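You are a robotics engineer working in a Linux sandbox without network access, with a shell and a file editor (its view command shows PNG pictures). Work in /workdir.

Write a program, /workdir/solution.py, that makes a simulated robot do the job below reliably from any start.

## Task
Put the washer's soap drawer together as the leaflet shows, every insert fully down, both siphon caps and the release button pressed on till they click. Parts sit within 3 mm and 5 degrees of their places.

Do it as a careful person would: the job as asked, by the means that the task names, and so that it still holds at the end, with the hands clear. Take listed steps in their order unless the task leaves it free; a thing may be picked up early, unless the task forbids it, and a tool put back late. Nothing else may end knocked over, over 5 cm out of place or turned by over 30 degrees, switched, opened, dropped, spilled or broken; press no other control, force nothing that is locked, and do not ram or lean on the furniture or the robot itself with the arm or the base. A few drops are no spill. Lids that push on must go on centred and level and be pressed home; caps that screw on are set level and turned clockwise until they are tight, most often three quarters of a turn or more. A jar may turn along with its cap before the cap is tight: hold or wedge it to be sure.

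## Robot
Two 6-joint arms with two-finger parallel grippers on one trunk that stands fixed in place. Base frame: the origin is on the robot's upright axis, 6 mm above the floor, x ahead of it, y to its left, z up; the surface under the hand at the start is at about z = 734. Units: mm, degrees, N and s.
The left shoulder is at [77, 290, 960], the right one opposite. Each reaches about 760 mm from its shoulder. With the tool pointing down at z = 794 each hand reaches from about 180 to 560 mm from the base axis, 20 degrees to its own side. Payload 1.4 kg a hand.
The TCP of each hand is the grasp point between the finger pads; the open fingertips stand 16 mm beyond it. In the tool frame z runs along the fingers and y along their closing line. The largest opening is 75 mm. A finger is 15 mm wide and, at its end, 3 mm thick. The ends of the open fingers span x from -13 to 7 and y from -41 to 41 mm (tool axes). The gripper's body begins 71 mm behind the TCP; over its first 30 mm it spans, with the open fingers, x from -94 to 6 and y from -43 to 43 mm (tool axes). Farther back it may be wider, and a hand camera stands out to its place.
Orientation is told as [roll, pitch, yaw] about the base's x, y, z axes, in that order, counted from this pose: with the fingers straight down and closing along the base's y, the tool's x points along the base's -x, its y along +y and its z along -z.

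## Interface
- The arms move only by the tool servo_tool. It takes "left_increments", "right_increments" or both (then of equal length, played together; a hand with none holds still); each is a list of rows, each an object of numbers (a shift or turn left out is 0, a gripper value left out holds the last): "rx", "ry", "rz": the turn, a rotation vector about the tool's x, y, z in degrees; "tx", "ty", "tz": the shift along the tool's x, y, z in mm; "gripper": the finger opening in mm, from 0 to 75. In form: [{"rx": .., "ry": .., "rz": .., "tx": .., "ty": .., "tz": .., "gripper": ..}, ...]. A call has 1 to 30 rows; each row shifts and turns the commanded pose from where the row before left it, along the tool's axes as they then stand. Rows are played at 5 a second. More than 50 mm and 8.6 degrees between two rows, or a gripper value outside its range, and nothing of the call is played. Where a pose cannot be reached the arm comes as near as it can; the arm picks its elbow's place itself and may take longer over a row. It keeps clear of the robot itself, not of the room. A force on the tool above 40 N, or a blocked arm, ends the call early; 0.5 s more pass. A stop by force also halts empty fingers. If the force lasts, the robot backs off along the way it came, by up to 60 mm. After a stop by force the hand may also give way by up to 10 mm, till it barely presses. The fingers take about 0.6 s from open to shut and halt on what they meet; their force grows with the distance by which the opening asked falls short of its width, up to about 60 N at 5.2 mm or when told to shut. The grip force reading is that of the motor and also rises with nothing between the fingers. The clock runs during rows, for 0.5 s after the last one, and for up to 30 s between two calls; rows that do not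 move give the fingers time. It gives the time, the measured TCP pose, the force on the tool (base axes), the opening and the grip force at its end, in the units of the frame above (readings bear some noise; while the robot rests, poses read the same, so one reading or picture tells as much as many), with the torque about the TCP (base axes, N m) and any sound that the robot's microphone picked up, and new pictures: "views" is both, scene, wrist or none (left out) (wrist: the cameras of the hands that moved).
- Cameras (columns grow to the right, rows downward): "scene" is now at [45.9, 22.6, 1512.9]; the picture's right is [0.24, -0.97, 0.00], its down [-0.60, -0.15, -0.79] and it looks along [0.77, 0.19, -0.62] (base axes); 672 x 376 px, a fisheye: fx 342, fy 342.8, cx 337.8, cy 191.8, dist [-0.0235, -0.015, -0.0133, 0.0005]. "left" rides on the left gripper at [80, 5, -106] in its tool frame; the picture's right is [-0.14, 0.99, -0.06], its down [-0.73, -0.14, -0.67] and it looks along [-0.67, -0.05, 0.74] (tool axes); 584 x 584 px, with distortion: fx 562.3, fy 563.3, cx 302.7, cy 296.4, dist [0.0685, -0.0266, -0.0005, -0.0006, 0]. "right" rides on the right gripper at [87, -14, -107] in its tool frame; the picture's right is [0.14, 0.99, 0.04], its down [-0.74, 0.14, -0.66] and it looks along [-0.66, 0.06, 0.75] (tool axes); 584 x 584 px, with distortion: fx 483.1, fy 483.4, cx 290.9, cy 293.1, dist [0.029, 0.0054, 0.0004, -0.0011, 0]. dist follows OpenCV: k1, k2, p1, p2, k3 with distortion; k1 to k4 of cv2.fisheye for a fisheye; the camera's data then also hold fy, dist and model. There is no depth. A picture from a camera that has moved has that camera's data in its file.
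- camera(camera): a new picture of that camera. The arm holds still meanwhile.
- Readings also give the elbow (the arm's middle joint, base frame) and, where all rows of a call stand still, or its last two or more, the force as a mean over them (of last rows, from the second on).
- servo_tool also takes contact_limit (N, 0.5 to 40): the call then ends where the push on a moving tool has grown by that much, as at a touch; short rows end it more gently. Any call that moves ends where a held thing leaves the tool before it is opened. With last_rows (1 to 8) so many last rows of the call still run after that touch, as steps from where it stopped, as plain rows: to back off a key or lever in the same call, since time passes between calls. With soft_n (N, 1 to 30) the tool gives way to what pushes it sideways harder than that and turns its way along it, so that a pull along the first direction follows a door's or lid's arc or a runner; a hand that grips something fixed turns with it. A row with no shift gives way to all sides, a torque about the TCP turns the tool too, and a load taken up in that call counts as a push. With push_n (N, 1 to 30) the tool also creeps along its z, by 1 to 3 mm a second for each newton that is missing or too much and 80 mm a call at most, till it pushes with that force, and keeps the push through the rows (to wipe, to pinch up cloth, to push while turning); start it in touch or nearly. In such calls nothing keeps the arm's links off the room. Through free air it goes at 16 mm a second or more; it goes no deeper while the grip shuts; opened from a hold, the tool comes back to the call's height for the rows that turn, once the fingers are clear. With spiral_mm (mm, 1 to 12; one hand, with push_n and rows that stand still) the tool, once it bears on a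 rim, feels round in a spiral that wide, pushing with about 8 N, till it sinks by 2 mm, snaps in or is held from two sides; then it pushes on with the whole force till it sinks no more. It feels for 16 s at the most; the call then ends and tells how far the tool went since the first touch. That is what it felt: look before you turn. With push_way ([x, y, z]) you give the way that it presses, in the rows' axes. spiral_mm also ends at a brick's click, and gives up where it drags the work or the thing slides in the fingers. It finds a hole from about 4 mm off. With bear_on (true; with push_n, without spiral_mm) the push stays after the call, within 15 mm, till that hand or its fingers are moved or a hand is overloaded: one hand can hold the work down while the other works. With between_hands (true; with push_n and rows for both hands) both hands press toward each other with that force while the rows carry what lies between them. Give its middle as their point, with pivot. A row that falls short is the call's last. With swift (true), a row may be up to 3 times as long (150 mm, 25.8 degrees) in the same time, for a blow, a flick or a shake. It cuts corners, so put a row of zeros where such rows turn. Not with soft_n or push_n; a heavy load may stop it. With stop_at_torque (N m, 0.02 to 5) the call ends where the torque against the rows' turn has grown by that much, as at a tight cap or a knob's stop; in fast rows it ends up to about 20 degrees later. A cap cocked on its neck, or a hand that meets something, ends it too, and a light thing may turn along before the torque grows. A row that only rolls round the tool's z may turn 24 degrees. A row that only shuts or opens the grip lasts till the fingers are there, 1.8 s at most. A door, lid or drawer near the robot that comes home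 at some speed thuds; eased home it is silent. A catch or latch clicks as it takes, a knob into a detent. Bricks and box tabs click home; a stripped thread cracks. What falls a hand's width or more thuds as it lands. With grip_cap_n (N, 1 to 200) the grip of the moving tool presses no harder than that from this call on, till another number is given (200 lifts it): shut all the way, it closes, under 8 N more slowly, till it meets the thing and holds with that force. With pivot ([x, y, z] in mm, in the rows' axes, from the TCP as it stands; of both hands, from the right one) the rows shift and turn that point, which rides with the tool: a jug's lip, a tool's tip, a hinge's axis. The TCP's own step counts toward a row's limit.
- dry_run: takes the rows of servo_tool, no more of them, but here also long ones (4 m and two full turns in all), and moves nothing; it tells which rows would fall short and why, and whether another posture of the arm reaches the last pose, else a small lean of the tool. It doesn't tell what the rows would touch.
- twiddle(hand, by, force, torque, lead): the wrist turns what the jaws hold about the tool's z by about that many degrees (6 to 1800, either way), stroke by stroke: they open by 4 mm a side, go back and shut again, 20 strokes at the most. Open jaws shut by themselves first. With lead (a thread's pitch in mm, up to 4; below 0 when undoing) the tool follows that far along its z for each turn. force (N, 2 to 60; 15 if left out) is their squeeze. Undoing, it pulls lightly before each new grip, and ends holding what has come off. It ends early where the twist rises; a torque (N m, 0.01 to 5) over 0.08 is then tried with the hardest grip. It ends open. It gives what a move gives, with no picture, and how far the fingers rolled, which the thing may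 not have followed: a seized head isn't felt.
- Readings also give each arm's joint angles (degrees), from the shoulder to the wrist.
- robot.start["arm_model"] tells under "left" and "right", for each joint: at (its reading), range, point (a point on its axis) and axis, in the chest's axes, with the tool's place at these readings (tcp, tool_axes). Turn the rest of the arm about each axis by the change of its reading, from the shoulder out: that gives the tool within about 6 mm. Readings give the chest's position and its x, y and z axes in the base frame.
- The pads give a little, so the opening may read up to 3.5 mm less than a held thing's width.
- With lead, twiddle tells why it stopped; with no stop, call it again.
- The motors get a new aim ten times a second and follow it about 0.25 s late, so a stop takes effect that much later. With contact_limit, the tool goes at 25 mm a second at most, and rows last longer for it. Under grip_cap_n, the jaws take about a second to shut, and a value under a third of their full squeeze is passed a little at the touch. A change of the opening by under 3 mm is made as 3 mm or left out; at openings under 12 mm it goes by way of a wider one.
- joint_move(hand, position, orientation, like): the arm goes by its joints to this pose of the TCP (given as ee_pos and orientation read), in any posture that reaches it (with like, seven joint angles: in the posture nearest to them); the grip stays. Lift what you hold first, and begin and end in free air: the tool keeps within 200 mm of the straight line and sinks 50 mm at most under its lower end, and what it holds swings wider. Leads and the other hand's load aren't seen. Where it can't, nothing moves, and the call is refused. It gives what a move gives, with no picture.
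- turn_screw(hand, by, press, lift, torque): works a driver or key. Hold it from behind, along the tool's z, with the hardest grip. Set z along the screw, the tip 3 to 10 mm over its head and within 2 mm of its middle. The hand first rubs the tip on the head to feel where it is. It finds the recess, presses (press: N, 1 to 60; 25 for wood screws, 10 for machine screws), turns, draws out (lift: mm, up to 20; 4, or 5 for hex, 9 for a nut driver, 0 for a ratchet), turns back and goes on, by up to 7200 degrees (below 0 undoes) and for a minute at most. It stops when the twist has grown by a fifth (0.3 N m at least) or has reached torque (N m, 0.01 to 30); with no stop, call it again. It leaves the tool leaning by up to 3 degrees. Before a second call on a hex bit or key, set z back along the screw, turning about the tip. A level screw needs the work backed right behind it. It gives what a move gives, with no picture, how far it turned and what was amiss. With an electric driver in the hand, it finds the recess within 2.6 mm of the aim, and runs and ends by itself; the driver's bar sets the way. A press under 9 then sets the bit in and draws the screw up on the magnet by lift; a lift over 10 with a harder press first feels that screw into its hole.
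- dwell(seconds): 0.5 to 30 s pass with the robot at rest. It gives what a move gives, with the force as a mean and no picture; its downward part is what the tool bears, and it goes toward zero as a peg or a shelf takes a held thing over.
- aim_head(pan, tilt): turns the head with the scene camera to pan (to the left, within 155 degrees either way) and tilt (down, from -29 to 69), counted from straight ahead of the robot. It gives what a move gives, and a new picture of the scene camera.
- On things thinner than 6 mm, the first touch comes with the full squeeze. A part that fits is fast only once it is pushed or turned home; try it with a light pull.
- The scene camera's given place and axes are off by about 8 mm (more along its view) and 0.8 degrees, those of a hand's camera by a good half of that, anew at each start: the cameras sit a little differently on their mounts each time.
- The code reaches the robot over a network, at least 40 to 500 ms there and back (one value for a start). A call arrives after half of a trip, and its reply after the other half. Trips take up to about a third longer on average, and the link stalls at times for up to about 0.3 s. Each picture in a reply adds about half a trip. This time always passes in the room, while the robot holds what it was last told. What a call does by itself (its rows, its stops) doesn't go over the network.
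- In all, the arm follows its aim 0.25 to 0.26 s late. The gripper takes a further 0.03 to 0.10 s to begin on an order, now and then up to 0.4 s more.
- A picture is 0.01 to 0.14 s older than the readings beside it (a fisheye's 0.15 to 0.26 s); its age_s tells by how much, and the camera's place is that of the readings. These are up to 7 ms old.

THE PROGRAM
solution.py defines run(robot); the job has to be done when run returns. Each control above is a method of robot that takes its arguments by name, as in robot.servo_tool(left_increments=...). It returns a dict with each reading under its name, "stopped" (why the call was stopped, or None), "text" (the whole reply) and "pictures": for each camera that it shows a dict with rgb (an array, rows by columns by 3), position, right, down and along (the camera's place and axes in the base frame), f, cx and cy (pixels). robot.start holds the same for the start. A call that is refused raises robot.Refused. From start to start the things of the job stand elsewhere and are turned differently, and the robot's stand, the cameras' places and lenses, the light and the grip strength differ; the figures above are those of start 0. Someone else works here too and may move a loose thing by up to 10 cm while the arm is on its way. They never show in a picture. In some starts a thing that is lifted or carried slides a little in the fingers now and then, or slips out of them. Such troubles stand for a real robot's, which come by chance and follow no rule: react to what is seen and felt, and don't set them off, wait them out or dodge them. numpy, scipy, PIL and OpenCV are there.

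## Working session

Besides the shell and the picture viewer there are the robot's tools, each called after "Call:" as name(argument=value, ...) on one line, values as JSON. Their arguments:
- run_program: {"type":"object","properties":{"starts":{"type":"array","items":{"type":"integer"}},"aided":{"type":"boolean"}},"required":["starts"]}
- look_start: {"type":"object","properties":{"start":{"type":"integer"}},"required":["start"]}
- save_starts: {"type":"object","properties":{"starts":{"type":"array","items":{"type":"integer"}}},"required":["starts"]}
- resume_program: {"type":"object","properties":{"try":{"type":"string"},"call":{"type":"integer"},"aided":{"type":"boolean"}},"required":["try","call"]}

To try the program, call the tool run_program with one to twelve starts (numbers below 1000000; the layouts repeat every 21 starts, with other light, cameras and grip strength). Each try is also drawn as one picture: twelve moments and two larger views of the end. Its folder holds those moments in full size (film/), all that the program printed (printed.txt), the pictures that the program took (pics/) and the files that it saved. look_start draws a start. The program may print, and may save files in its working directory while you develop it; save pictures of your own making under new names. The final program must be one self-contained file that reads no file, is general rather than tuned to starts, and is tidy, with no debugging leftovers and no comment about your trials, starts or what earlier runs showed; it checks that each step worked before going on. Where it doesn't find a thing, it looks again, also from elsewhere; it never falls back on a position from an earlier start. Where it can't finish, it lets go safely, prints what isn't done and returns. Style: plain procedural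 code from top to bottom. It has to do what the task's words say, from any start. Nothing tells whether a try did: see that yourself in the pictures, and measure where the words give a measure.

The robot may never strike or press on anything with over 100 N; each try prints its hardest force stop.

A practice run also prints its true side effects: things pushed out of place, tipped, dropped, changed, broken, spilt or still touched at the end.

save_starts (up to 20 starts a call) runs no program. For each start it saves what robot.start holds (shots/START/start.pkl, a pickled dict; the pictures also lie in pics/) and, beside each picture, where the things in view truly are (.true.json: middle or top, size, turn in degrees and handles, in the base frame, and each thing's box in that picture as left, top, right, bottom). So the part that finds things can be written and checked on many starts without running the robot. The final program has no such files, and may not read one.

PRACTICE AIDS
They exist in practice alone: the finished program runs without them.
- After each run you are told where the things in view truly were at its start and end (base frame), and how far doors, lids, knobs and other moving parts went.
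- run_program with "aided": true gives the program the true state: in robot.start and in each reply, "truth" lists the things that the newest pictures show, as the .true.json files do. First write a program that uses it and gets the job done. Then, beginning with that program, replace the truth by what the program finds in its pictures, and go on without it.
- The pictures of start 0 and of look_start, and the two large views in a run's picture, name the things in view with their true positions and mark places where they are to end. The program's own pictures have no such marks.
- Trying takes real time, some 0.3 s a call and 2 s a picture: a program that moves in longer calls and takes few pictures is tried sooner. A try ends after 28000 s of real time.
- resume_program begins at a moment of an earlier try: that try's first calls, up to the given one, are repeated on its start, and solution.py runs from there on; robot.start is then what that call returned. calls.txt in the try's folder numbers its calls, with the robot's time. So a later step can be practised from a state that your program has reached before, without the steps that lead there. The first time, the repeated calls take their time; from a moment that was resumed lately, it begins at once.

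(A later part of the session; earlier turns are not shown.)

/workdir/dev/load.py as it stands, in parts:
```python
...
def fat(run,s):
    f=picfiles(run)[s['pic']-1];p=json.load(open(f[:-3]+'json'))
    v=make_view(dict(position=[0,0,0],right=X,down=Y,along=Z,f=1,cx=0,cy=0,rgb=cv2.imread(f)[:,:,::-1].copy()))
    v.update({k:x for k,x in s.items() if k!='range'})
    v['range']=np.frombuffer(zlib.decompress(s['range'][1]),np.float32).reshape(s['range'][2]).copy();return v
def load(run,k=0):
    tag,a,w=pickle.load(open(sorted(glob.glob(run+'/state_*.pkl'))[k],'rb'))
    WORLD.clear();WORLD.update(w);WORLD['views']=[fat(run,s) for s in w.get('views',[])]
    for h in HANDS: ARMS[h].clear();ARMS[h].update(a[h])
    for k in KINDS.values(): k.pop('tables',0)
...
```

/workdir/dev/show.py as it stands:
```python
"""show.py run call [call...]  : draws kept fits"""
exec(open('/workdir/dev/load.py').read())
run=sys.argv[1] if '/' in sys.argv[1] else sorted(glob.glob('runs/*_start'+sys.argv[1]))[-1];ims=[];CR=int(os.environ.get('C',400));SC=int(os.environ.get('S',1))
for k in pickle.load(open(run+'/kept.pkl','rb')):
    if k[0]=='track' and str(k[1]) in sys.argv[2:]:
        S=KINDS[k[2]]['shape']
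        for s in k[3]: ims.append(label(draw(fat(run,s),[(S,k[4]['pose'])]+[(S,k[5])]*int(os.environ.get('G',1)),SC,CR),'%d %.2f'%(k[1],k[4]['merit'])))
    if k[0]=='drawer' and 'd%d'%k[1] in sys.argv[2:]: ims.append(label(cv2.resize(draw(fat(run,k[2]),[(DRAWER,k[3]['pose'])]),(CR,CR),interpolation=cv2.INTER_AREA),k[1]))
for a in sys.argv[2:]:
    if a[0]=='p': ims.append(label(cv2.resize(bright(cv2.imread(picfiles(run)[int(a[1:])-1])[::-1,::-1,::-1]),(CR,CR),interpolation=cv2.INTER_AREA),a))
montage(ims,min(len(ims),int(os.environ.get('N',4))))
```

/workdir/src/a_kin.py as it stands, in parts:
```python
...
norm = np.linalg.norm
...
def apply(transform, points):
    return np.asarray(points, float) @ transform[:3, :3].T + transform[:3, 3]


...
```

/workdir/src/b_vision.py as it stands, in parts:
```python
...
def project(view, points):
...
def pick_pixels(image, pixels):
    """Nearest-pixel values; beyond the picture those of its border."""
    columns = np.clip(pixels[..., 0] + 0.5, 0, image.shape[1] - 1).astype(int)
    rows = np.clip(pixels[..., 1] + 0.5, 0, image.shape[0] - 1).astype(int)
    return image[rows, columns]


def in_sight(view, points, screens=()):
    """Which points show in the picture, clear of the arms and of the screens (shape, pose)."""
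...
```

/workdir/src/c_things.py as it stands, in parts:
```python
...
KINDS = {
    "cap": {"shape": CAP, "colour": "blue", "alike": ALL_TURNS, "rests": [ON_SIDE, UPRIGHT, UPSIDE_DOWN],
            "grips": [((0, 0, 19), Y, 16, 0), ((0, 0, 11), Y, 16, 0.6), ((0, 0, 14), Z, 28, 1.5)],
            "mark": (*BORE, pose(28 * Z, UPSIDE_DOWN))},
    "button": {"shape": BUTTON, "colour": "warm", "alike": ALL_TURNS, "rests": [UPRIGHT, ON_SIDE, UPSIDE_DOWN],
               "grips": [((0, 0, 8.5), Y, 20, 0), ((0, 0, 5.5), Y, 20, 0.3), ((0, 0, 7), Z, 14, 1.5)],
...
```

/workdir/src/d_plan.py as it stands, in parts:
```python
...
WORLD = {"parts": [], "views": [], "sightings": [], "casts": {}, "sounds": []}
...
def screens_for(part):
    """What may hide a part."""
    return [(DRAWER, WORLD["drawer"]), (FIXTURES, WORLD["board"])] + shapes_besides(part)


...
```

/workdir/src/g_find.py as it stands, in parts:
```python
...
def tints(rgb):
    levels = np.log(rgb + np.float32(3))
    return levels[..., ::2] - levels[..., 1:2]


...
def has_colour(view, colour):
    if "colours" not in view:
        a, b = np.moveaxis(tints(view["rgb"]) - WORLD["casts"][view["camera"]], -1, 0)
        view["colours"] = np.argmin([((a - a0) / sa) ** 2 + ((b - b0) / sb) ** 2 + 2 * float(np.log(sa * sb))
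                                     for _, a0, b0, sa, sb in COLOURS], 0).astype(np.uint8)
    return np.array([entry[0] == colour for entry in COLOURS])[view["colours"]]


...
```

View /tmp/m.png

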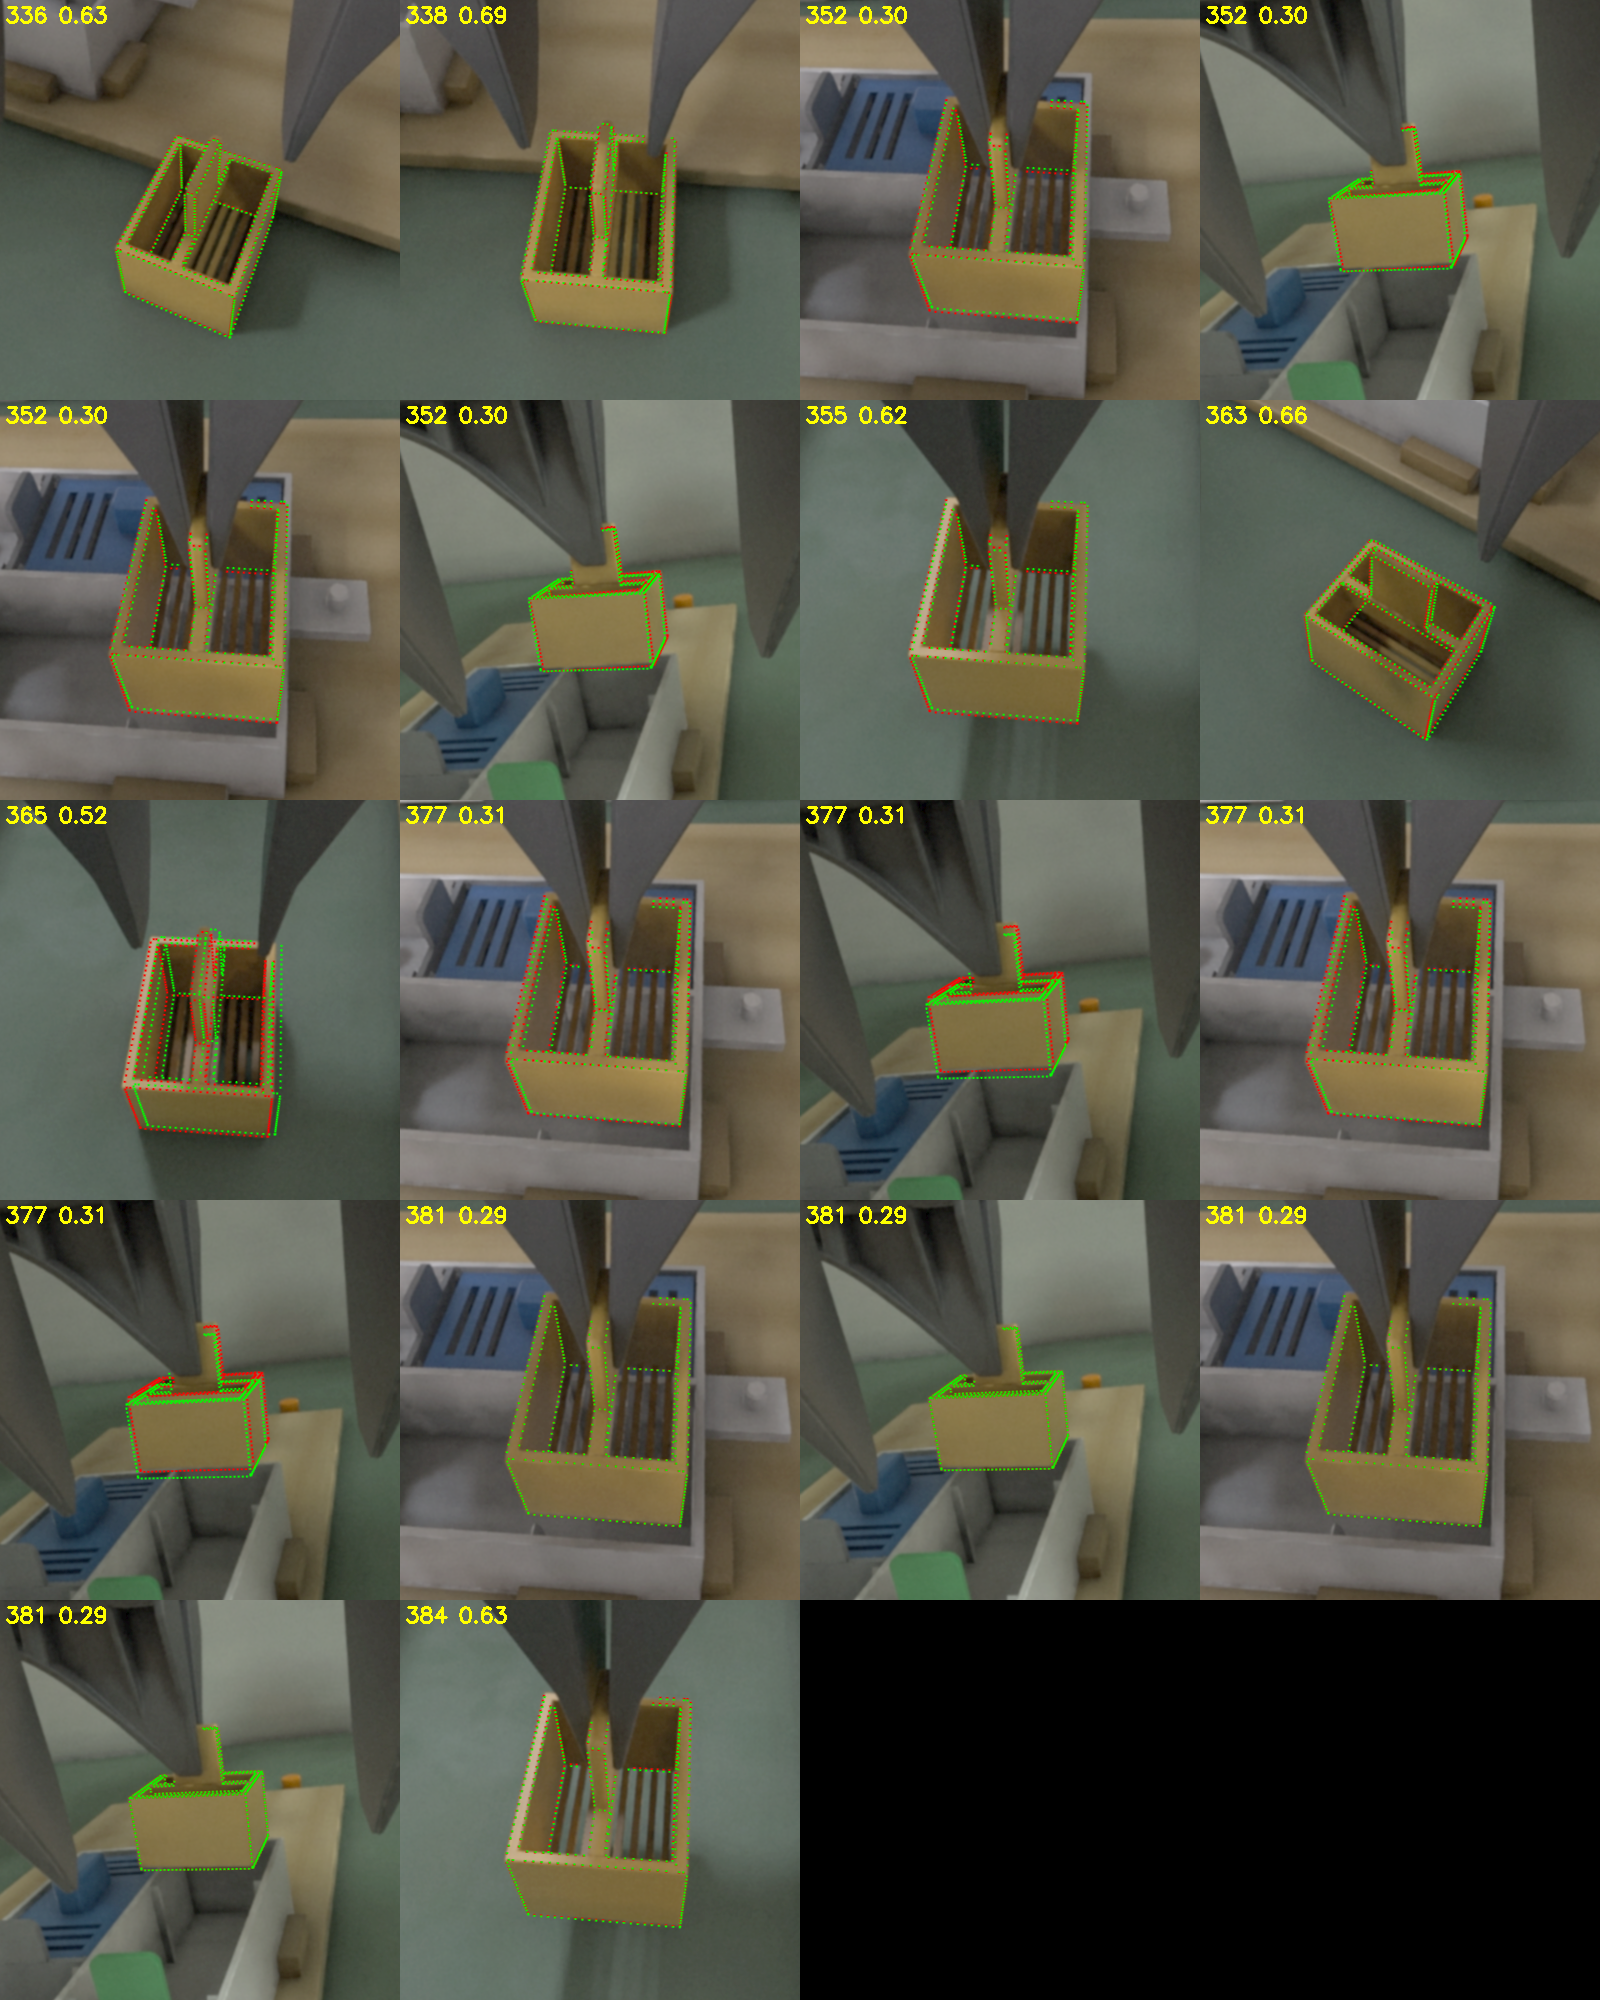

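```bash
cd /workdir && cat > dev/col.py <<'E'
exec(open('/workdir/dev/load.py').read())
np.set_printoptions(precision=2)
out=[]
for run in sys.argv[1:]:
    if not os.path.exists(run+'/kept.pkl'): continue
    load(run,0);seen=set()
    for k in pickle.load(open(run+'/kept.pkl','rb')):
        if k[0]!='track' or k[4]['score']<0.42: continue
        WORLD['parts']=k[10];part={'kind':k[2]}
        WORLD['parts']=[p for p in k[10] if p['pose'] is not None and norm((p['pose']-k[4]['pose'])[:3,3])>15]
        for s in k[3]:
            if s['pic'] in seen: continue
            seen.add(s['pic']);v=fat(run,s);T=tints(v['rgb'])-WORLD['casts'][v['camera']]
            P=apply(k[4]['pose'],KINDS[k[2]]['shape']['filling']);P=P[in_sight(v,P,screens_for(part))]
            if len(P)<10: continue
            scr=screens_for(part)+[(KINDS[k[2]]['shape'],k[4]['pose'])]
            g=np.array([(x,y,0) for x in range(-340,341,10) for y in range(-70,151,10)]);g=apply(WORLD['board'],g);g=g[in_sight(v,g,scr)]
            out.append((run,k[1],k[2],v['camera'],pick_pixels(T,project(v,P)),pick_pixels(T,project(v,g)),pick_pixels(has_colour(v,KINDS[k[2]]['colour']),project(v,P)).mean(),k[4]['score']))
pickle.dump(out,open('/tmp/col.pkl','wb'))
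for run in sys.argv[1:]:
    o=[x for x in out if x[0]==run]
    if not o: continue
    b=np.vstack([x[5] for x in o]);print(run[5:],'board',np.percentile(b,[5,50,95],axis=0).T.ravel(),' '.join('%s %.2f'%(kd[:3],min([x[6] for x in o if x[2]==kd]+[9])) for kd in KINDS))
for x in out:
    if x[6]<0.6: print(x[0][5:],x[1],x[2],x[3],'share %.2f score %.2f'%(x[6],x[7]),np.percentile(x[4],[10,50,90],axis=0).T.ravel(),np.median(x[5],0) if len(x[5]) else '')
E
python dev/col.py runs/019_* runs/022_* 2>&1 | cut -c1-170
```

```text
019_start4 board [ 0.16  0.2   0.24 -0.47 -0.38 -0.3 ] cap 0.79 but 9.00 div 9.00 gri 9.00 str 9.00 pan 9.00 gat 0.98
019_start5 board [ 0.23  0.27  0.32 -0.34 -0.28 -0.22] cap 0.79 but 0.87 div 0.90 gri 0.90 str 0.69 pan 0.98 gat 0.35
019_start6 board [ 0.19  0.22  0.27 -0.58 -0.45 -0.35] cap 0.89 but 0.84 div 0.98 gri 0.98 str 0.29 pan 1.00 gat 0.67
019_start7 board [ 0.2   0.24  0.29 -0.59 -0.48 -0.37] cap 0.69 but 0.85 div 0.93 gri 0.98 str 0.40 pan 0.88 gat 0.55
019_start8 board [ 0.11  0.18  0.24 -0.41 -0.33 -0.23] cap 0.86 but 9.00 div 9.00 gri 9.00 str 9.00 pan 9.00 gat 9.00
019_start9 board [ 0.17  0.2   0.24 -0.38 -0.3  -0.24] cap 0.68 but 0.88 div 0.66 gri 1.00 str 0.60 pan 1.00 gat 0.35
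022_start1 board [ 0.19  0.23  0.28 -0.25 -0.19 -0.14] cap 0.89 but 0.86 div 0.96 gri 0.96 str 0.88 pan 0.98 gat 0.49
022_start10 board [ 0.2   0.24  0.3  -0.48 -0.39 -0.3 ] cap 0.68 but 0.69 div 0.90 gri 1.00 str 0.40 pan 1.00 gat 0.36
022_start11 board [ 0.19  0.25  0.31 -0.54 -0.43 -0.32] cap 0.93 but 0.62 div 0.98 gri 0.96 str 0.73 pan 0.96 gat 0.39
022_start12 board [ 0.12  0.16  0.2  -0.47 -0.38 -0.3 ] cap 0.71 but 9.00 div 0.97 gri 1.00 str 0.06 pan 9.00 gat 0.85
022_start13 board [ 0.2   0.25  0.33 -0.52 -0.36 -0.25] cap 0.61 but 0.73 div 0.84 gri 1.00 str 0.41 pan 0.95 gat 0.37
022_start2 board [ 0.14  0.19  0.24 -0.46 -0.37 -0.28] cap 0.91 but 0.77 div 0.98 gri 0.98 str 0.60 pan 0.96 gat 0.42
022_start3 board [ 0.18  0.22  0.28 -0.57 -0.41 -0.32] cap 0.77 but 0.67 div 0.97 gri 0.98 str 0.53 pan 0.95 gat 0.31
019_start5 369 gate right share 0.35 score 0.67 [-0.41 -0.28 -0.14 -0.41 -0.34 -0.27] [ 0.25 -0.25]
019_start6 317 strainer right share 0.50 score 0.57 [ 0.16  0.22  0.25 -0.84 -0.69 -0.47] [ 0.22 -0.42]
019_start6 336 strainer right share 0.29 score 0.56 [ 0.18  0.22  0.24 -0.75 -0.62 -0.47] [ 0.22 -0.41]
019_start7 263 gate right share 0.57 score 0.70 [-1.02 -0.54 -0.24 -0.57 -0.34 -0.13] [ 0.23 -0.47]
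019_start7 267 gate right share 0.55 score 0.67 [-1.02 -0.53 -0.21 -0.57 -0.34 -0.14] [ 0.23 -0.46]
019_start7 322 strainer right share 0.40 score 0.57 [ 0.22  0.25  0.31 -0.83 -0.64 -0.49] [ 0.23 -0.5 ]
019_start7 322 strainer left share 0.59 score 0.57 [ 0.23  0.28  0.4  -1.11 -0.73 -0.5 ] [ 0.25 -0.5 ]
019_start9 318 gate right share 0.35 score 0.64 [-0.49 -0.35 -0.25 -0.32 -0.26 -0.21] [ 0.2  -0.31]
022_start1 301 gate left share 0.49 score 0.68 [-0.89 -0.31 -0.23 -0.77 -0.29 -0.21] [ 0.25 -0.19]
022_start1 306 gate left share 0.49 score 0.69 [-0.89 -0.31 -0.24 -0.77 -0.29 -0.22] [ 0.25 -0.19]
022_start1 325 gate left share 0.57 score 0.68 [-0.84 -0.46 -0.14 -0.74 -0.43 -0.13] [ 0.24 -0.19]
022_start10 281 gate right share 0.36 score 0.68 [-0.42 -0.32 -0.23 -0.42 -0.33 -0.25] [ 0.23 -0.38]
022_start10 300 strainer right share 0.56 score 0.65 [ 0.09  0.14  0.16 -1.04 -0.72 -0.37] [ 0.23 -0.44]
022_start10 303 strainer right share 0.56 score 0.63 [ 0.09  0.13  0.16 -1.02 -0.71 -0.4 ] [ 0.23 -0.44]
022_start10 309 strainer right share 0.56 score 0.62 [ 0.1   0.13  0.16 -1.01 -0.73 -0.42] [ 0.23 -0.45]
022_start10 325 strainer right share 0.58 score 0.65 [ 0.12  0.14  0.17 -0.94 -0.77 -0.51] [ 0.23 -0.44]
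022_start10 325 strainer left share 0.40 score 0.65 [ 0.11  0.15  0.2  -1.   -0.57 -0.37] [ 0.23 -0.35]
022_start11 307 gate left share 0.49 score 0.69 [-0.87 -0.34 -0.19 -0.72 -0.31 -0.18] [ 0.27 -0.47]
022_start11 310 gate left share 0.50 score 0.67 [-0.87 -0.39 -0.19 -0.71 -0.34 -0.18] [ 0.27 -0.48]
022_start11 327 gate left share 0.48 score 0.60 [-0.81 -0.35 -0.1  -0.7  -0.32 -0.09] [ 0.28 -0.49]
022_start11 327 gate right share 0.39 score 0.60 [-0.47 -0.32 -0.23 -0.42 -0.31 -0.25] [ 0.2  -0.33]
022_start12 352 strainer left share 0.06 score 0.57 [ 0.2   0.24  0.26 -0.67 -0.62 -0.57] [ 0.14 -0.33]
022_start12 377 strainer left share 0.15 score 0.57 [ 0.21  0.25  0.27 -0.71 -0.66 -0.61] [ 0.15 -0.34]
022_start12 381 strainer left share 0.13 score 0.52 [ 0.2   0.24  0.3  -0.77 -0.62 -0.59] [ 0.14 -0.33]
022_start12 406 strainer left share 0.09 score 0.57 [ 0.21  0.24  0.26 -0.68 -0.64 -0.59] [ 0.14 -0.33]
022_start12 409 strainer left share 0.06 score 0.53 [ 0.2   0.24  0.26 -0.67 -0.62 -0.58] [ 0.14 -0.33]
022_start12 434 strainer left share 0.08 score 0.56 [ 0.21  0.24  0.26 -0.66 -0.63 -0.6 ] [ 0.14 -0.33]
022_start12 458 strainer left share 0.09 score 0.56 [ 0.21  0.24  0.27 -0.69 -0.64 -0.59] [ 0.14 -0.33]
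022_start12 484 strainer left share 0.08 score 0.56 [ 0.21  0.24  0.25 -0.68 -0.63 -0.6 ] [ 0.14 -0.33]
022_start12 508 strainer left share 0.09 score 0.56 [ 0.21  0.24  0.26 -0.68 -0.64 -0.58] [ 0.14 -0.33]
022_start12 511 strainer left share 0.09 score 0.54 [ 0.21  0.24  0.27 -0.68 -0.63 -0.57] [ 0.14 -0.34]
022_start12 536 strainer left share 0.08 score 0.56 [ 0.2   0.24  0.26 -0.68 -0.64 -0.6 ] [ 0.14 -0.33]
022_start13 306 gate left share 0.42 score 0.64 [-0.56 -0.26 -0.09 -0.53 -0.23 -0.11] [ 0.29 -0.35]
022_start13 310 gate left share 0.40 score 0.65 [-0.55 -0.26 -0.14 -0.52 -0.26 -0.13] [ 0.29 -0.37]
022_start13 326 gate left share 0.37 score 0.58 [-0.55 -0.17 -0.07 -0.49 -0.14 -0.02] [ 0.29 -0.36]
022_start13 500 strainer left share 0.41 score 0.56 [ 0.12  0.15  0.21 -0.92 -0.64 -0.43] [ 0.22 -0.27]
022_start2 323 gate left share 0.42 score 0.73 [-0.85 -0.25 -0.23 -0.53 -0.21 -0.17] [ 0.21 -0.42]
022_start2 328 gate left share 0.42 score 0.68 [-0.81 -0.27 -0.23 -0.53 -0.22 -0.17] [ 0.21 -0.41]
022_start2 334 gate left share 0.45 score 0.67 [-0.82 -0.28 -0.23 -0.54 -0.21 -0.18] [ 0.22 -0.42]
022_start2 350 gate left share 0.43 score 0.61 [-0.73 -0.29 -0.09 -0.5  -0.23 -0.09] [ 0.21 -0.42]
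022_start2 350 gate right share 0.44 score 0.61 [-0.5  -0.37 -0.3  -0.4  -0.27 -0.19] [ 0.18 -0.33]
022_start3 276 gate left share 0.33 score 0.69 [-0.66 -0.23 -0.18 -0.44 -0.14 -0.1 ] [ 0.21 -0.38]
022_start3 280 gate left share 0.31 score 0.68 [-0.66 -0.24 -0.19 -0.42 -0.13 -0.09] [ 0.21 -0.38]
022_start3 297 gate left share 0.42 score 0.62 [-0.65 -0.23 -0.11 -0.41 -0.13 -0.04] [ 0.21 -0.38]
022_start3 297 gate right share 0.48 score 0.62 [-0.46 -0.29 -0.22 -0.44 -0.35 -0.27] [ 0.21 -0.4 ]
022_start3 338 strainer left share 0.53 score 0.56 [ 0.12  0.18  0.27 -1.09 -0.74 -0.4 ] [ 0.21 -0.38]
```

```bash
cd /workdir && cat > dev/low.py <<'E'
exec(open('/workdir/dev/load.py').read())
for run in sys.argv[1:]:
    if not os.path.exists(run+'/kept.pkl'): continue
    print(run[5:],' | '.join('%d %s s%.2f m%.2f n%d'%(k[1],k[2][:3],k[4]['score'],k[4]['merit'],k[4]['count']) for k in pickle.load(open(run+'/kept.pkl','rb')) if k[0]=='track' and k[4]['merit']<0.45)[:700])
E
python dev/low.py runs/01[6-9]_* runs/02*
```

```text
016_start0 
017_start0 490 div s0.38 m0.32 n141 | 502 div s0.58 m0.42 n148 | 502 div s0.55 m0.44 n152 | 517 cap s0.00 m0.00 n0 | 519 cap s0.00 m0.00 n0 | 521 cap s0.00 m0.00 n0 | 523 gat s0.19 m0.17 n198 | 551 cap s0.00 m0.00 n0 | 553 cap s0.00 m0.00 n0 | 555 cap s0.00 m0.00 n0 | 590 cap s0.00 m0.00 n0 | 592 cap s0.00 m0.00 n0 | 594 cap s0.00 m0.00 n0 | 618 cap s0.00 m0.00 n0 | 620 cap s0.00 m0.00 n0 | 622 cap s0.00 m0.00 n0 | 626 div s0.41 m0.41 n237 | 656 cap s0.00 m0.00 n0 | 658 cap s0.00 m0.00 n0 | 660 cap s0.00 m0.00 n0 | 662 div s0.09 m0.04 n241 | 700 cap s0.00 m0.00 n0 | 702 cap s0.00 m0.00 n0 | 704 cap s0.00 m0.00 n0 | 742 cap s0.00 m0.00 n0 | 744 cap s0.00 m0.00 n0 | 746 cap s0.00 m0.00 n0 | 776 cap s0.00
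017_start1 135 div s0.19 m0.18 n242
017_start2 258 gat s0.57 m0.31 n301 | 260 str s0.01 m0.00 n422 | 296 str s0.59 m0.39 n564
017_start3 240 gat s0.65 m0.41 n278 | 324 str s0.53 m0.43 n606
018_start0 434 gri s0.16 m0.12 n611
018_start1 
018_start4 90 pan s0.14 m0.11 n586 | 156 div s0.05 m0.02 n241 | 295 div s0.17 m0.14 n199
018_start7 171 pan s0.44 m0.44 n404 | 229 pan s0.39 m0.39 n346 | 229 pan s0.39 m0.39 n346 | 232 pan s0.43 m0.43 n343 | 265 pan s0.36 m0.36 n139 | 265 pan s0.32 m0.31 n138 | 287 pan s0.30 m0.30 n568 | 305 pan s0.41 m0.41 n644 | 305 pan s0.41 m0.41 n644 | 310 pan s0.41 m0.41 n620 | 310 pan s0.41 m0.41 n619 | 323 pan s0.41 m0.41 n608 | 323 pan s0.41 m0.41 n608 | 328 pan s0.40 m0.40 n625 | 328 pan s0.40 m0.40 n625 | 339 pan s0.39 m0.39 n645 | 339 pan s0.39 m0.39 n645 | 343 pan s0.41 m0.41 n636 | 343 pan s0.42 m0.42 n635 | 359 pan s0.41 m0.41 n634 | 359 pan s0.41 m0.41 n634 | 363 pan s0.40 m0.40 n623 | 363 pan s0.40 m0.40 n623 | 387 pan s0.34 m0.34 n252 | 406 pan s0.40 m0.40 n398 | 464 pan s0.31 m0.27 n272 
018_start8 342 pan s0.44 m0.44 n670 | 342 pan s0.38 m0.38 n677 | 347 pan s0.38 m0.38 n616 | 347 pan s0.38 m0.38 n616 | 361 pan s0.40 m0.40 n613 | 361 pan s0.40 m0.40 n610 | 367 pan s0.39 m0.39 n608 | 367 pan s0.39 m0.39 n599 | 383 pan s0.41 m0.41 n614 | 383 pan s0.41 m0.41 n614 | 389 pan s0.40 m0.40 n619 | 389 pan s0.40 m0.40 n619 | 398 pan s0.43 m0.43 n622 | 398 pan s0.43 m0.43 n622 | 403 pan s0.43 m0.43 n684 | 403 pan s0.43 m0.43 n684 | 511 pan s0.37 m0.37 n536 | 537 pan s0.44 m0.44 n642 | 544 pan s0.42 m0.42 n714 | 559 pan s0.45 m0.45 n601 | 559 pan s0.45 m0.45 n601 | 583 pan s0.43 m0.43 n625 | 583 pan s0.43 m0.43 n625 | 587 pan s0.44 m0.44 n641 | 587 pan s0.39 m0.39 n639 | 597 pan s0.40 m0.40 n649 
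019_start4 33 cap s0.44 m0.44 n95 | 102 cap s0.00 m0.00 n97
019_start5 369 gat s0.67 m0.37 n287
019_start6 336 str s0.56 m0.30 n567
019_start7 127 cap s0.42 m0.42 n41 | 127 cap s0.43 m0.43 n40 | 322 str s0.57 m0.33 n569
019_start8 
019_start9 55 cap s0.00 m0.00 n97 | 187 div s0.52 m0.40 n165 | 318 gat s0.64 m0.40 n286
020_start8 
021_start4 4 cap s0.29 m0.28 n97
022_start1 
022_start10 33 cap s0.37 m0.37 n97 | 44 cap s0.35 m0.35 n41 | 160 cap s0.50 m0.43 n140 | 325 str s0.65 m0.38 n544
022_start11 31 cap s0.59 m0.00 n9 | 33 cap s0.68 m0.00 n14 | 327 gat s0.60 m0.30 n289 | 392 but s0.44 m0.35 n68 | 392 but s0.49 m0.38 n68 | 395 but s0.48 m0.39 n77 | 395 but s0.48 m0.40 n76
022_start12 46 cap s0.45 m0.45 n91 | 82 cap s0.00 m0.00 n99 | 190 cap s0.43 m0.39 n147 | 352 str s0.57 m0.30 n667 | 352 str s0.57 m0.30 n667 | 377 str s0.57 m0.31 n672 | 377 str s0.57 m0.31 n672 | 381 str s0.52 m0.29 n692 | 381 str s0.52 m0.29 n692 | 406 str s0.57 m0.31 n661 | 406 str s0.57 m0.31 n661 | 409 str s0.53 m0.27 n684 | 409 str s0.53 m0.27 n683 | 434 str s0.56 m0.28 n666 | 434 str s0.56 m0.29 n665 | 458 str s0.56 m0.28 n660 | 458 str s0.56 m0.28 n660 | 484 str s0.56 m0.29 n656 | 484 str s0.56 m0.29 n656 | 508 str s0.56 m0.30 n654 | 508 str s0.56 m0.30 n654 | 511 str s0.54 m0.28 n680 | 511 str s0.54 m0.28 n680 | 536 str s0.56 m0.28 n661 | 536 str s0.56 m0.28 n663
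022_start13 59 cap s0.12 m0.09 n99 | 138 cap s0.42 m0.42 n91 | 148 cap s0.20 m0.19 n43 | 292 gat s0.43 m0.43 n177 | 326 gat s0.58 m0.39 n289 | 342 str s0.42 m0.40 n332 | 342 str s0.41 m0.40 n328 | 348 str s0.44 m0.40 n320 | 348 str s0.44 m0.40 n320 | 358 str s0.45 m0.41 n318 | 358 str s0.45 m0.41 n317 | 362 str s0.45 m0.44 n317 | 362 str s0.45 m0.44 n317 | 368 str s0.47 m0.45 n317 | 368 str s0.47 m0.45 n319 | 372 str s0.44 m0.40 n316 | 372 str s0.45 m0.40 n314 | 382 str s0.43 m0.38 n324 | 382 str s0.44 m0.38 n324 | 385 str s0.40 m0.38 n317 | 385 str s0.40 m0.38 n317 | 399 str s0.42 m0.33 n316 | 399 str s0.42 m0.33 n316 | 404 str s0.43 m0.37 n317 | 404 str s0.43 m0.37 n317 | 412 str s0.41 m0.29 n317 | 41
022_start2 350 gat s0.61 m0.31 n305
022_start3 297 gat s0.62 m0.32 n293
```

```bash
cd /workdir && awk -F/ '$1>=326 && $1<=372' runs/022_start13/log.txt | cut -c1-150; S=2 C=500 N=3 python dev/show.py runs/022_start13 342 358 | tail -1
```

```text
326/73   drawer left 0.6 729 [-0.5 -0.3  0.2 -0.2 -0.1 -0. ]
326/73   drawer right 0.62 1355 [-0.2  0.2 -0.2  0.  -0.   0.1]
326/73 RESULT liquid gate 0.39 [-0.2 -0.4  0.6 -0.1 -0.2 -0. ] []
326/73 checkpoint strainer
328/74   registered 0.66 184 [ 0.6 -2.5 -0.9 -0.5 -0.2 -0.7]
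328/74 inspect strainer 0.65 [-0.3  0.1  0.4  0.1 -0.3  0.4]
328/74   plan cost 0.28
328/74 PLAN strainer strainer right True False 30.0 [-5, -5] [ 389.5 -364.3  751.6] [ 466.9 -148.4  768.4]
330/75   registered 0.54 99 [ 0.7 -0.9  0.7 -0.  -0.4 -0.3]
330/75 take strainer 0.63 418 [ 0.1 -1.4  0.1  0.2 -0.5 -0.2]
331/75   descend [-0.2  2.8 -2.4] 0
334/75 gripped 3.1 [ 1.   0.7 -1.9 -0.3  0.5  0.1]
336/75 lift [-0.3 -0.5 -2.7]
342/77   drawer right 0.31 674 [-2.6 -0.3  1.5  0.4 -0.8 -0.6]
342/77   drawer left 0.61 765 [-1.8 -2.5 -1.4  0.   0.4 -0.2]
342/77 in hand 1 0.4 332 [-5.1 -0.  -2.5 -0.   1.6  0. ]
342/77 in hand 1 0.4 328 [-5.7 -0.  -2.8 -0.   2.5  0. ]
346/77 lined up [ 1.5  0.4  0.  -0.  -1.2 -0.1] [-0.1 -0.2  3.9 -0.7  0.2  0.1]
348/79   drawer right 0.3 652 [-2.5 -0.8  2.5 -0.1 -0.2  0. ]
348/79   drawer left 0.6 744 [ 0.5 -0.3  0.2 -0.  -0.1  0.1]
348/79 in hand 1 0.4 320 [-4.7 -0.  -2.2 -0.   1.9  0. ]
348/79 in hand 1 0.4 320 [-4.7 -0.  -2.2 -0.   2.   0. ]
355/79 lined up [-2.6 -0.5  0.  -0.3 -0.7 -0.1] [-0.8  3.9  3.8 -0.2  0.5  0.1]
356/79   land 1.1 [-1.4  5.2  2.8  2.6  3.5  0.1] [-4.2 -1.2  2.8]
358/81   drawer right 0.29 656 [-2.8 -0.8  1.   0.6 -0.9 -0.6]
358/81   drawer left 0.61 794 [ 0.  -0.1  0.   0.  -0.   0. ]
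358/81 in hand 1 0.41 318 [-5.5 -0.  -2.6 -0.   2.   0. ]
358/81 in hand 1 0.41 317 [-5.7 -0.  -2.7 -0.   2.2  0. ]
358/81   on rim [-1.3  5.9  3.4  2.5  3.5  0.1]
359/81   feel 1.3 [ 0.  -1.   1.9  1.   3.   0.1] [-2.7  0.4  3.4]
360/81   land 1.1 [ 0.  -0.7  1.8  1.1  3.1  0.1] [-4.4 -1.7  3.6]
362/83   drawer right 0.25 641 [-1.4 -0.7 -0.2  1.  -1.  -0.1]
362/83   drawer left 0.62 756 [ 0.  -0.  -0.1  0.  -0.   0. ]
362/83 in hand 1 0.44 317 [-5.6 -0.  -3.5 -0.   2.   0. ]
362/83 in hand 1 0.44 317 [-5.6 -0.  -3.6 -0.   1.9  0. ]
362/83   on rim [ 0.1 -0.8  2.6  1.1  3.1  0.1]
363/83   feel 1.3 [ 0.1 -0.1  2.9  1.   3.  -0. ] [-2.1 -0.9  3.6]
364/83   feel 1.9 [-0.2  0.1  2.8  1.1  3.   0.1] [-5.7 -2.   3.6]
365/83   feel 2.6 [-1.7  5.9  3.5  2.   3.2  0. ] [-5.7 -2.   3.2]
366/83   land 1.1 [-1.2  5.6  3.2  1.7  3.2  0. ] [-3.4 -1.2  2.6]
368/85   drawer right 0.41 589 [-3.8  6.1  0.8  0.2 -0.5 -0.3]
368/85   drawer left 0.6 792 [-0.  0.  0.  0.  0.  0.]
368/85 in hand 1 0.45 317 [-5.3 -0.  -3.3 -0.   2.   0. ]
368/85 in hand 1 0.45 319 [-5.2 -0.  -3.2 -0.   1.9  0. ]
368/85   on rim [-1.2  5.3  2.9  1.6  3.2  0. ]
369/85   feel 1.3 [-0.2 -1.3  1.8  0.2  2.9  0.1] [-2.7 -0.9  3.4]
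370/85   land 1.1 [ 0.3 -0.7  1.7  0.3  2.8  0. ] [-4.8 -1.5  3.9]
372/87   drawer right 0.26 631 [-1.4 -0.4 -0.7  1.  -1.1 -0.2]
372/87   drawer left 0.61 756 [-0. -0. -0.  0. -0.  0.]
372/87 in hand 1 0.4 316 [-5.7 -0.  -4.1 -0.   2.6  0. ]
372/87 in hand 1 0.4 314 [-5.9 -0.  -4.3 -0.   3.1  0. ]
372/87   on rim [ 0.3 -0.9  2.6 -0.3  2.8  0.1]
```

View /tmp/m.png

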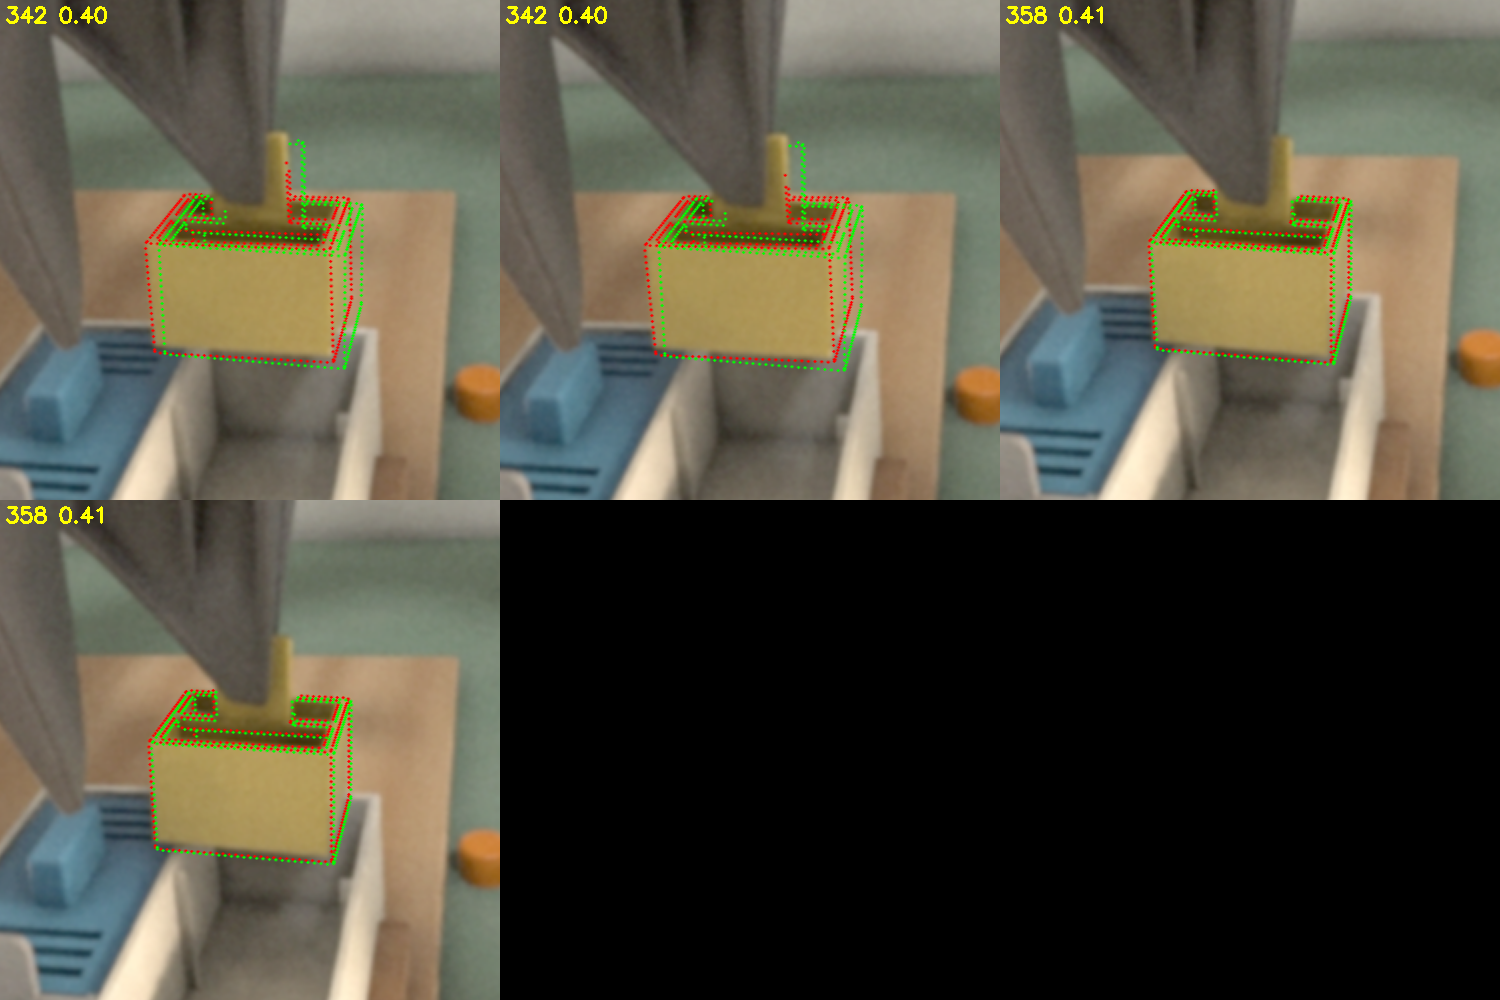

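```bash
cd /workdir && grep -E "drawer right" runs/022_start13/log.txt | cut -c1-150; C=584 N=3 python dev/show.py runs/022_start13 d342 d368 | tail -1
```

```text
85/27   drawer right 0.6 1674 [-6.3  5.7  5.4  1.3 -0.8  0. ]
89/29   drawer right 0.6 1635 [-0.5  0.7  0.3  0.2 -0.1  0.1]
108/31   drawer right 0.61 1614 [ 0.1  0.1 -0.1  0.  -0.   0. ]
172/41   drawer right 0.51 939 [-3.   3.1  1.3  0.1 -0.6 -0.2]
176/43   drawer right 0.58 859 [-0.8  2.6  0.7 -0.1 -0.3 -0.2]
199/45   drawer right 0.58 836 [-0.1  1.1  1.5  0.1 -0.1  0.1]
220/49   drawer right 0.64 1645 [-5.1  2.2 -0.9  0.1  1.1  0.5]
224/51   drawer right 0.65 1560 [ 0.2 -0.1  0.1 -0.  -0.1  0.2]
233/53   drawer right 0.65 1508 [ 0.  -0.  -0.1 -0.   0.   0. ]
250/55   drawer right 0.66 1636 [-0.2 -0.  -0.  -0.  -0.1 -0. ]
267/59   drawer right 0.64 629 [-3.9  4.9  2.9  0.8 -0.3 -0.2]
270/61   drawer right 0.63 569 [-0.4  0.5  0.8  0.1 -0.2 -0. ]
274/63   drawer right 0.64 569 [-0.7 -0.7 -2.2  0.   0.2 -0. ]
288/65   drawer right 0.7 911 [ 1.2 -0.6  2.7 -0.  -0.2 -0.1]
306/69   drawer right 0.61 1390 [-6.1  4.4  2.2  0.6 -0.6  0.3]
310/71   drawer right 0.62 1253 [-0.4  0.3 -0.7  0.1  0.   0.1]
326/73   drawer right 0.62 1355 [-0.2  0.2 -0.2  0.  -0.   0.1]
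342/77   drawer right 0.31 674 [-2.6 -0.3  1.5  0.4 -0.8 -0.6]
348/79   drawer right 0.3 652 [-2.5 -0.8  2.5 -0.1 -0.2  0. ]
358/81   drawer right 0.29 656 [-2.8 -0.8  1.   0.6 -0.9 -0.6]
362/83   drawer right 0.25 641 [-1.4 -0.7 -0.2  1.  -1.  -0.1]
368/85   drawer right 0.41 589 [-3.8  6.1  0.8  0.2 -0.5 -0.3]
372/87   drawer right 0.26 631 [-1.4 -0.4 -0.7  1.  -1.1 -0.2]
382/89   drawer right 0.27 638 [-1.8 -0.8  1.2  0.  -0.4  0.4]
385/91   drawer right 0.38 576 [-4.3  3.9 -0.1 -0.1 -1.  -0.3]
399/93   drawer right 0.3 691 [-3.7 -0.4  1.6  0.6 -0.6 -0.3]
404/95   drawer right 0.41 545 [-4.8  4.1  0.1  0.3 -1.1 -0.4]
412/97   drawer right 0.29 686 [-3.2  0.1  1.2  1.  -1.  -0.3]
438/102   drawer right 0.32 646 [-3.8 -0.6  1.5  0.1 -0.4 -0.3]
445/104   drawer right 0.37 623 [-4.2  3.7  2.   0.  -0.7 -0.5]
449/106   drawer right 0.28 667 [-1.2  0.  -0.1  0.6 -0.9 -0.2]
455/108   drawer right 0.28 632 [-1.  -0.5 -0.3  0.8 -1.  -0.2]
462/110   drawer right 0.55 747 [-5.6  7.   0.8  0.6 -1.1 -0.3]
468/112   drawer right 0.62 673 [-0.1  0.7  1.   0.6 -0.7  0.3]
471/114   drawer right 0.63 725 [ 0.  -2.  -0.6  0.2  0.1 -0.2]
483/116   drawer right 0.63 605 [ 0.1  0.5 -1.3 -0.1  0.   0.1]
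500/118   drawer right 0.65 786 [ 0.2  0.6  2.6  0.  -0.3  0. ]
515/122   drawer right 0.6 325 [-0.9 -0.6 -0.7 -0.  -1.2 -0.2]
518/124   drawer right 0.77 298 [ 0.1  2.6  0.7  0.  -0.3 -0.2]
540/126   drawer right 0.86 245 [-0.1  1.3  1.1  0.  -0.   0.2]
557/130   drawer right 0.52 693 [-8.3  5.2  5.3  0.9  0.7  0.3]
561/132   drawer right 0.6 706 [0.1 0.8 0.9 0.3 0.1 0. ]
568/134   drawer right 0.6 677 [ 0.3 -0.1  0.1  0.1 -0.  -0. ]
572/136   drawer right 0.59 677 [-0.2  0.   0.3  0.1 -0.   0.1]
588/138   drawer right 0.62 742 [-0.2 -0.4  0.3  0.2  0.1  0.1]
```

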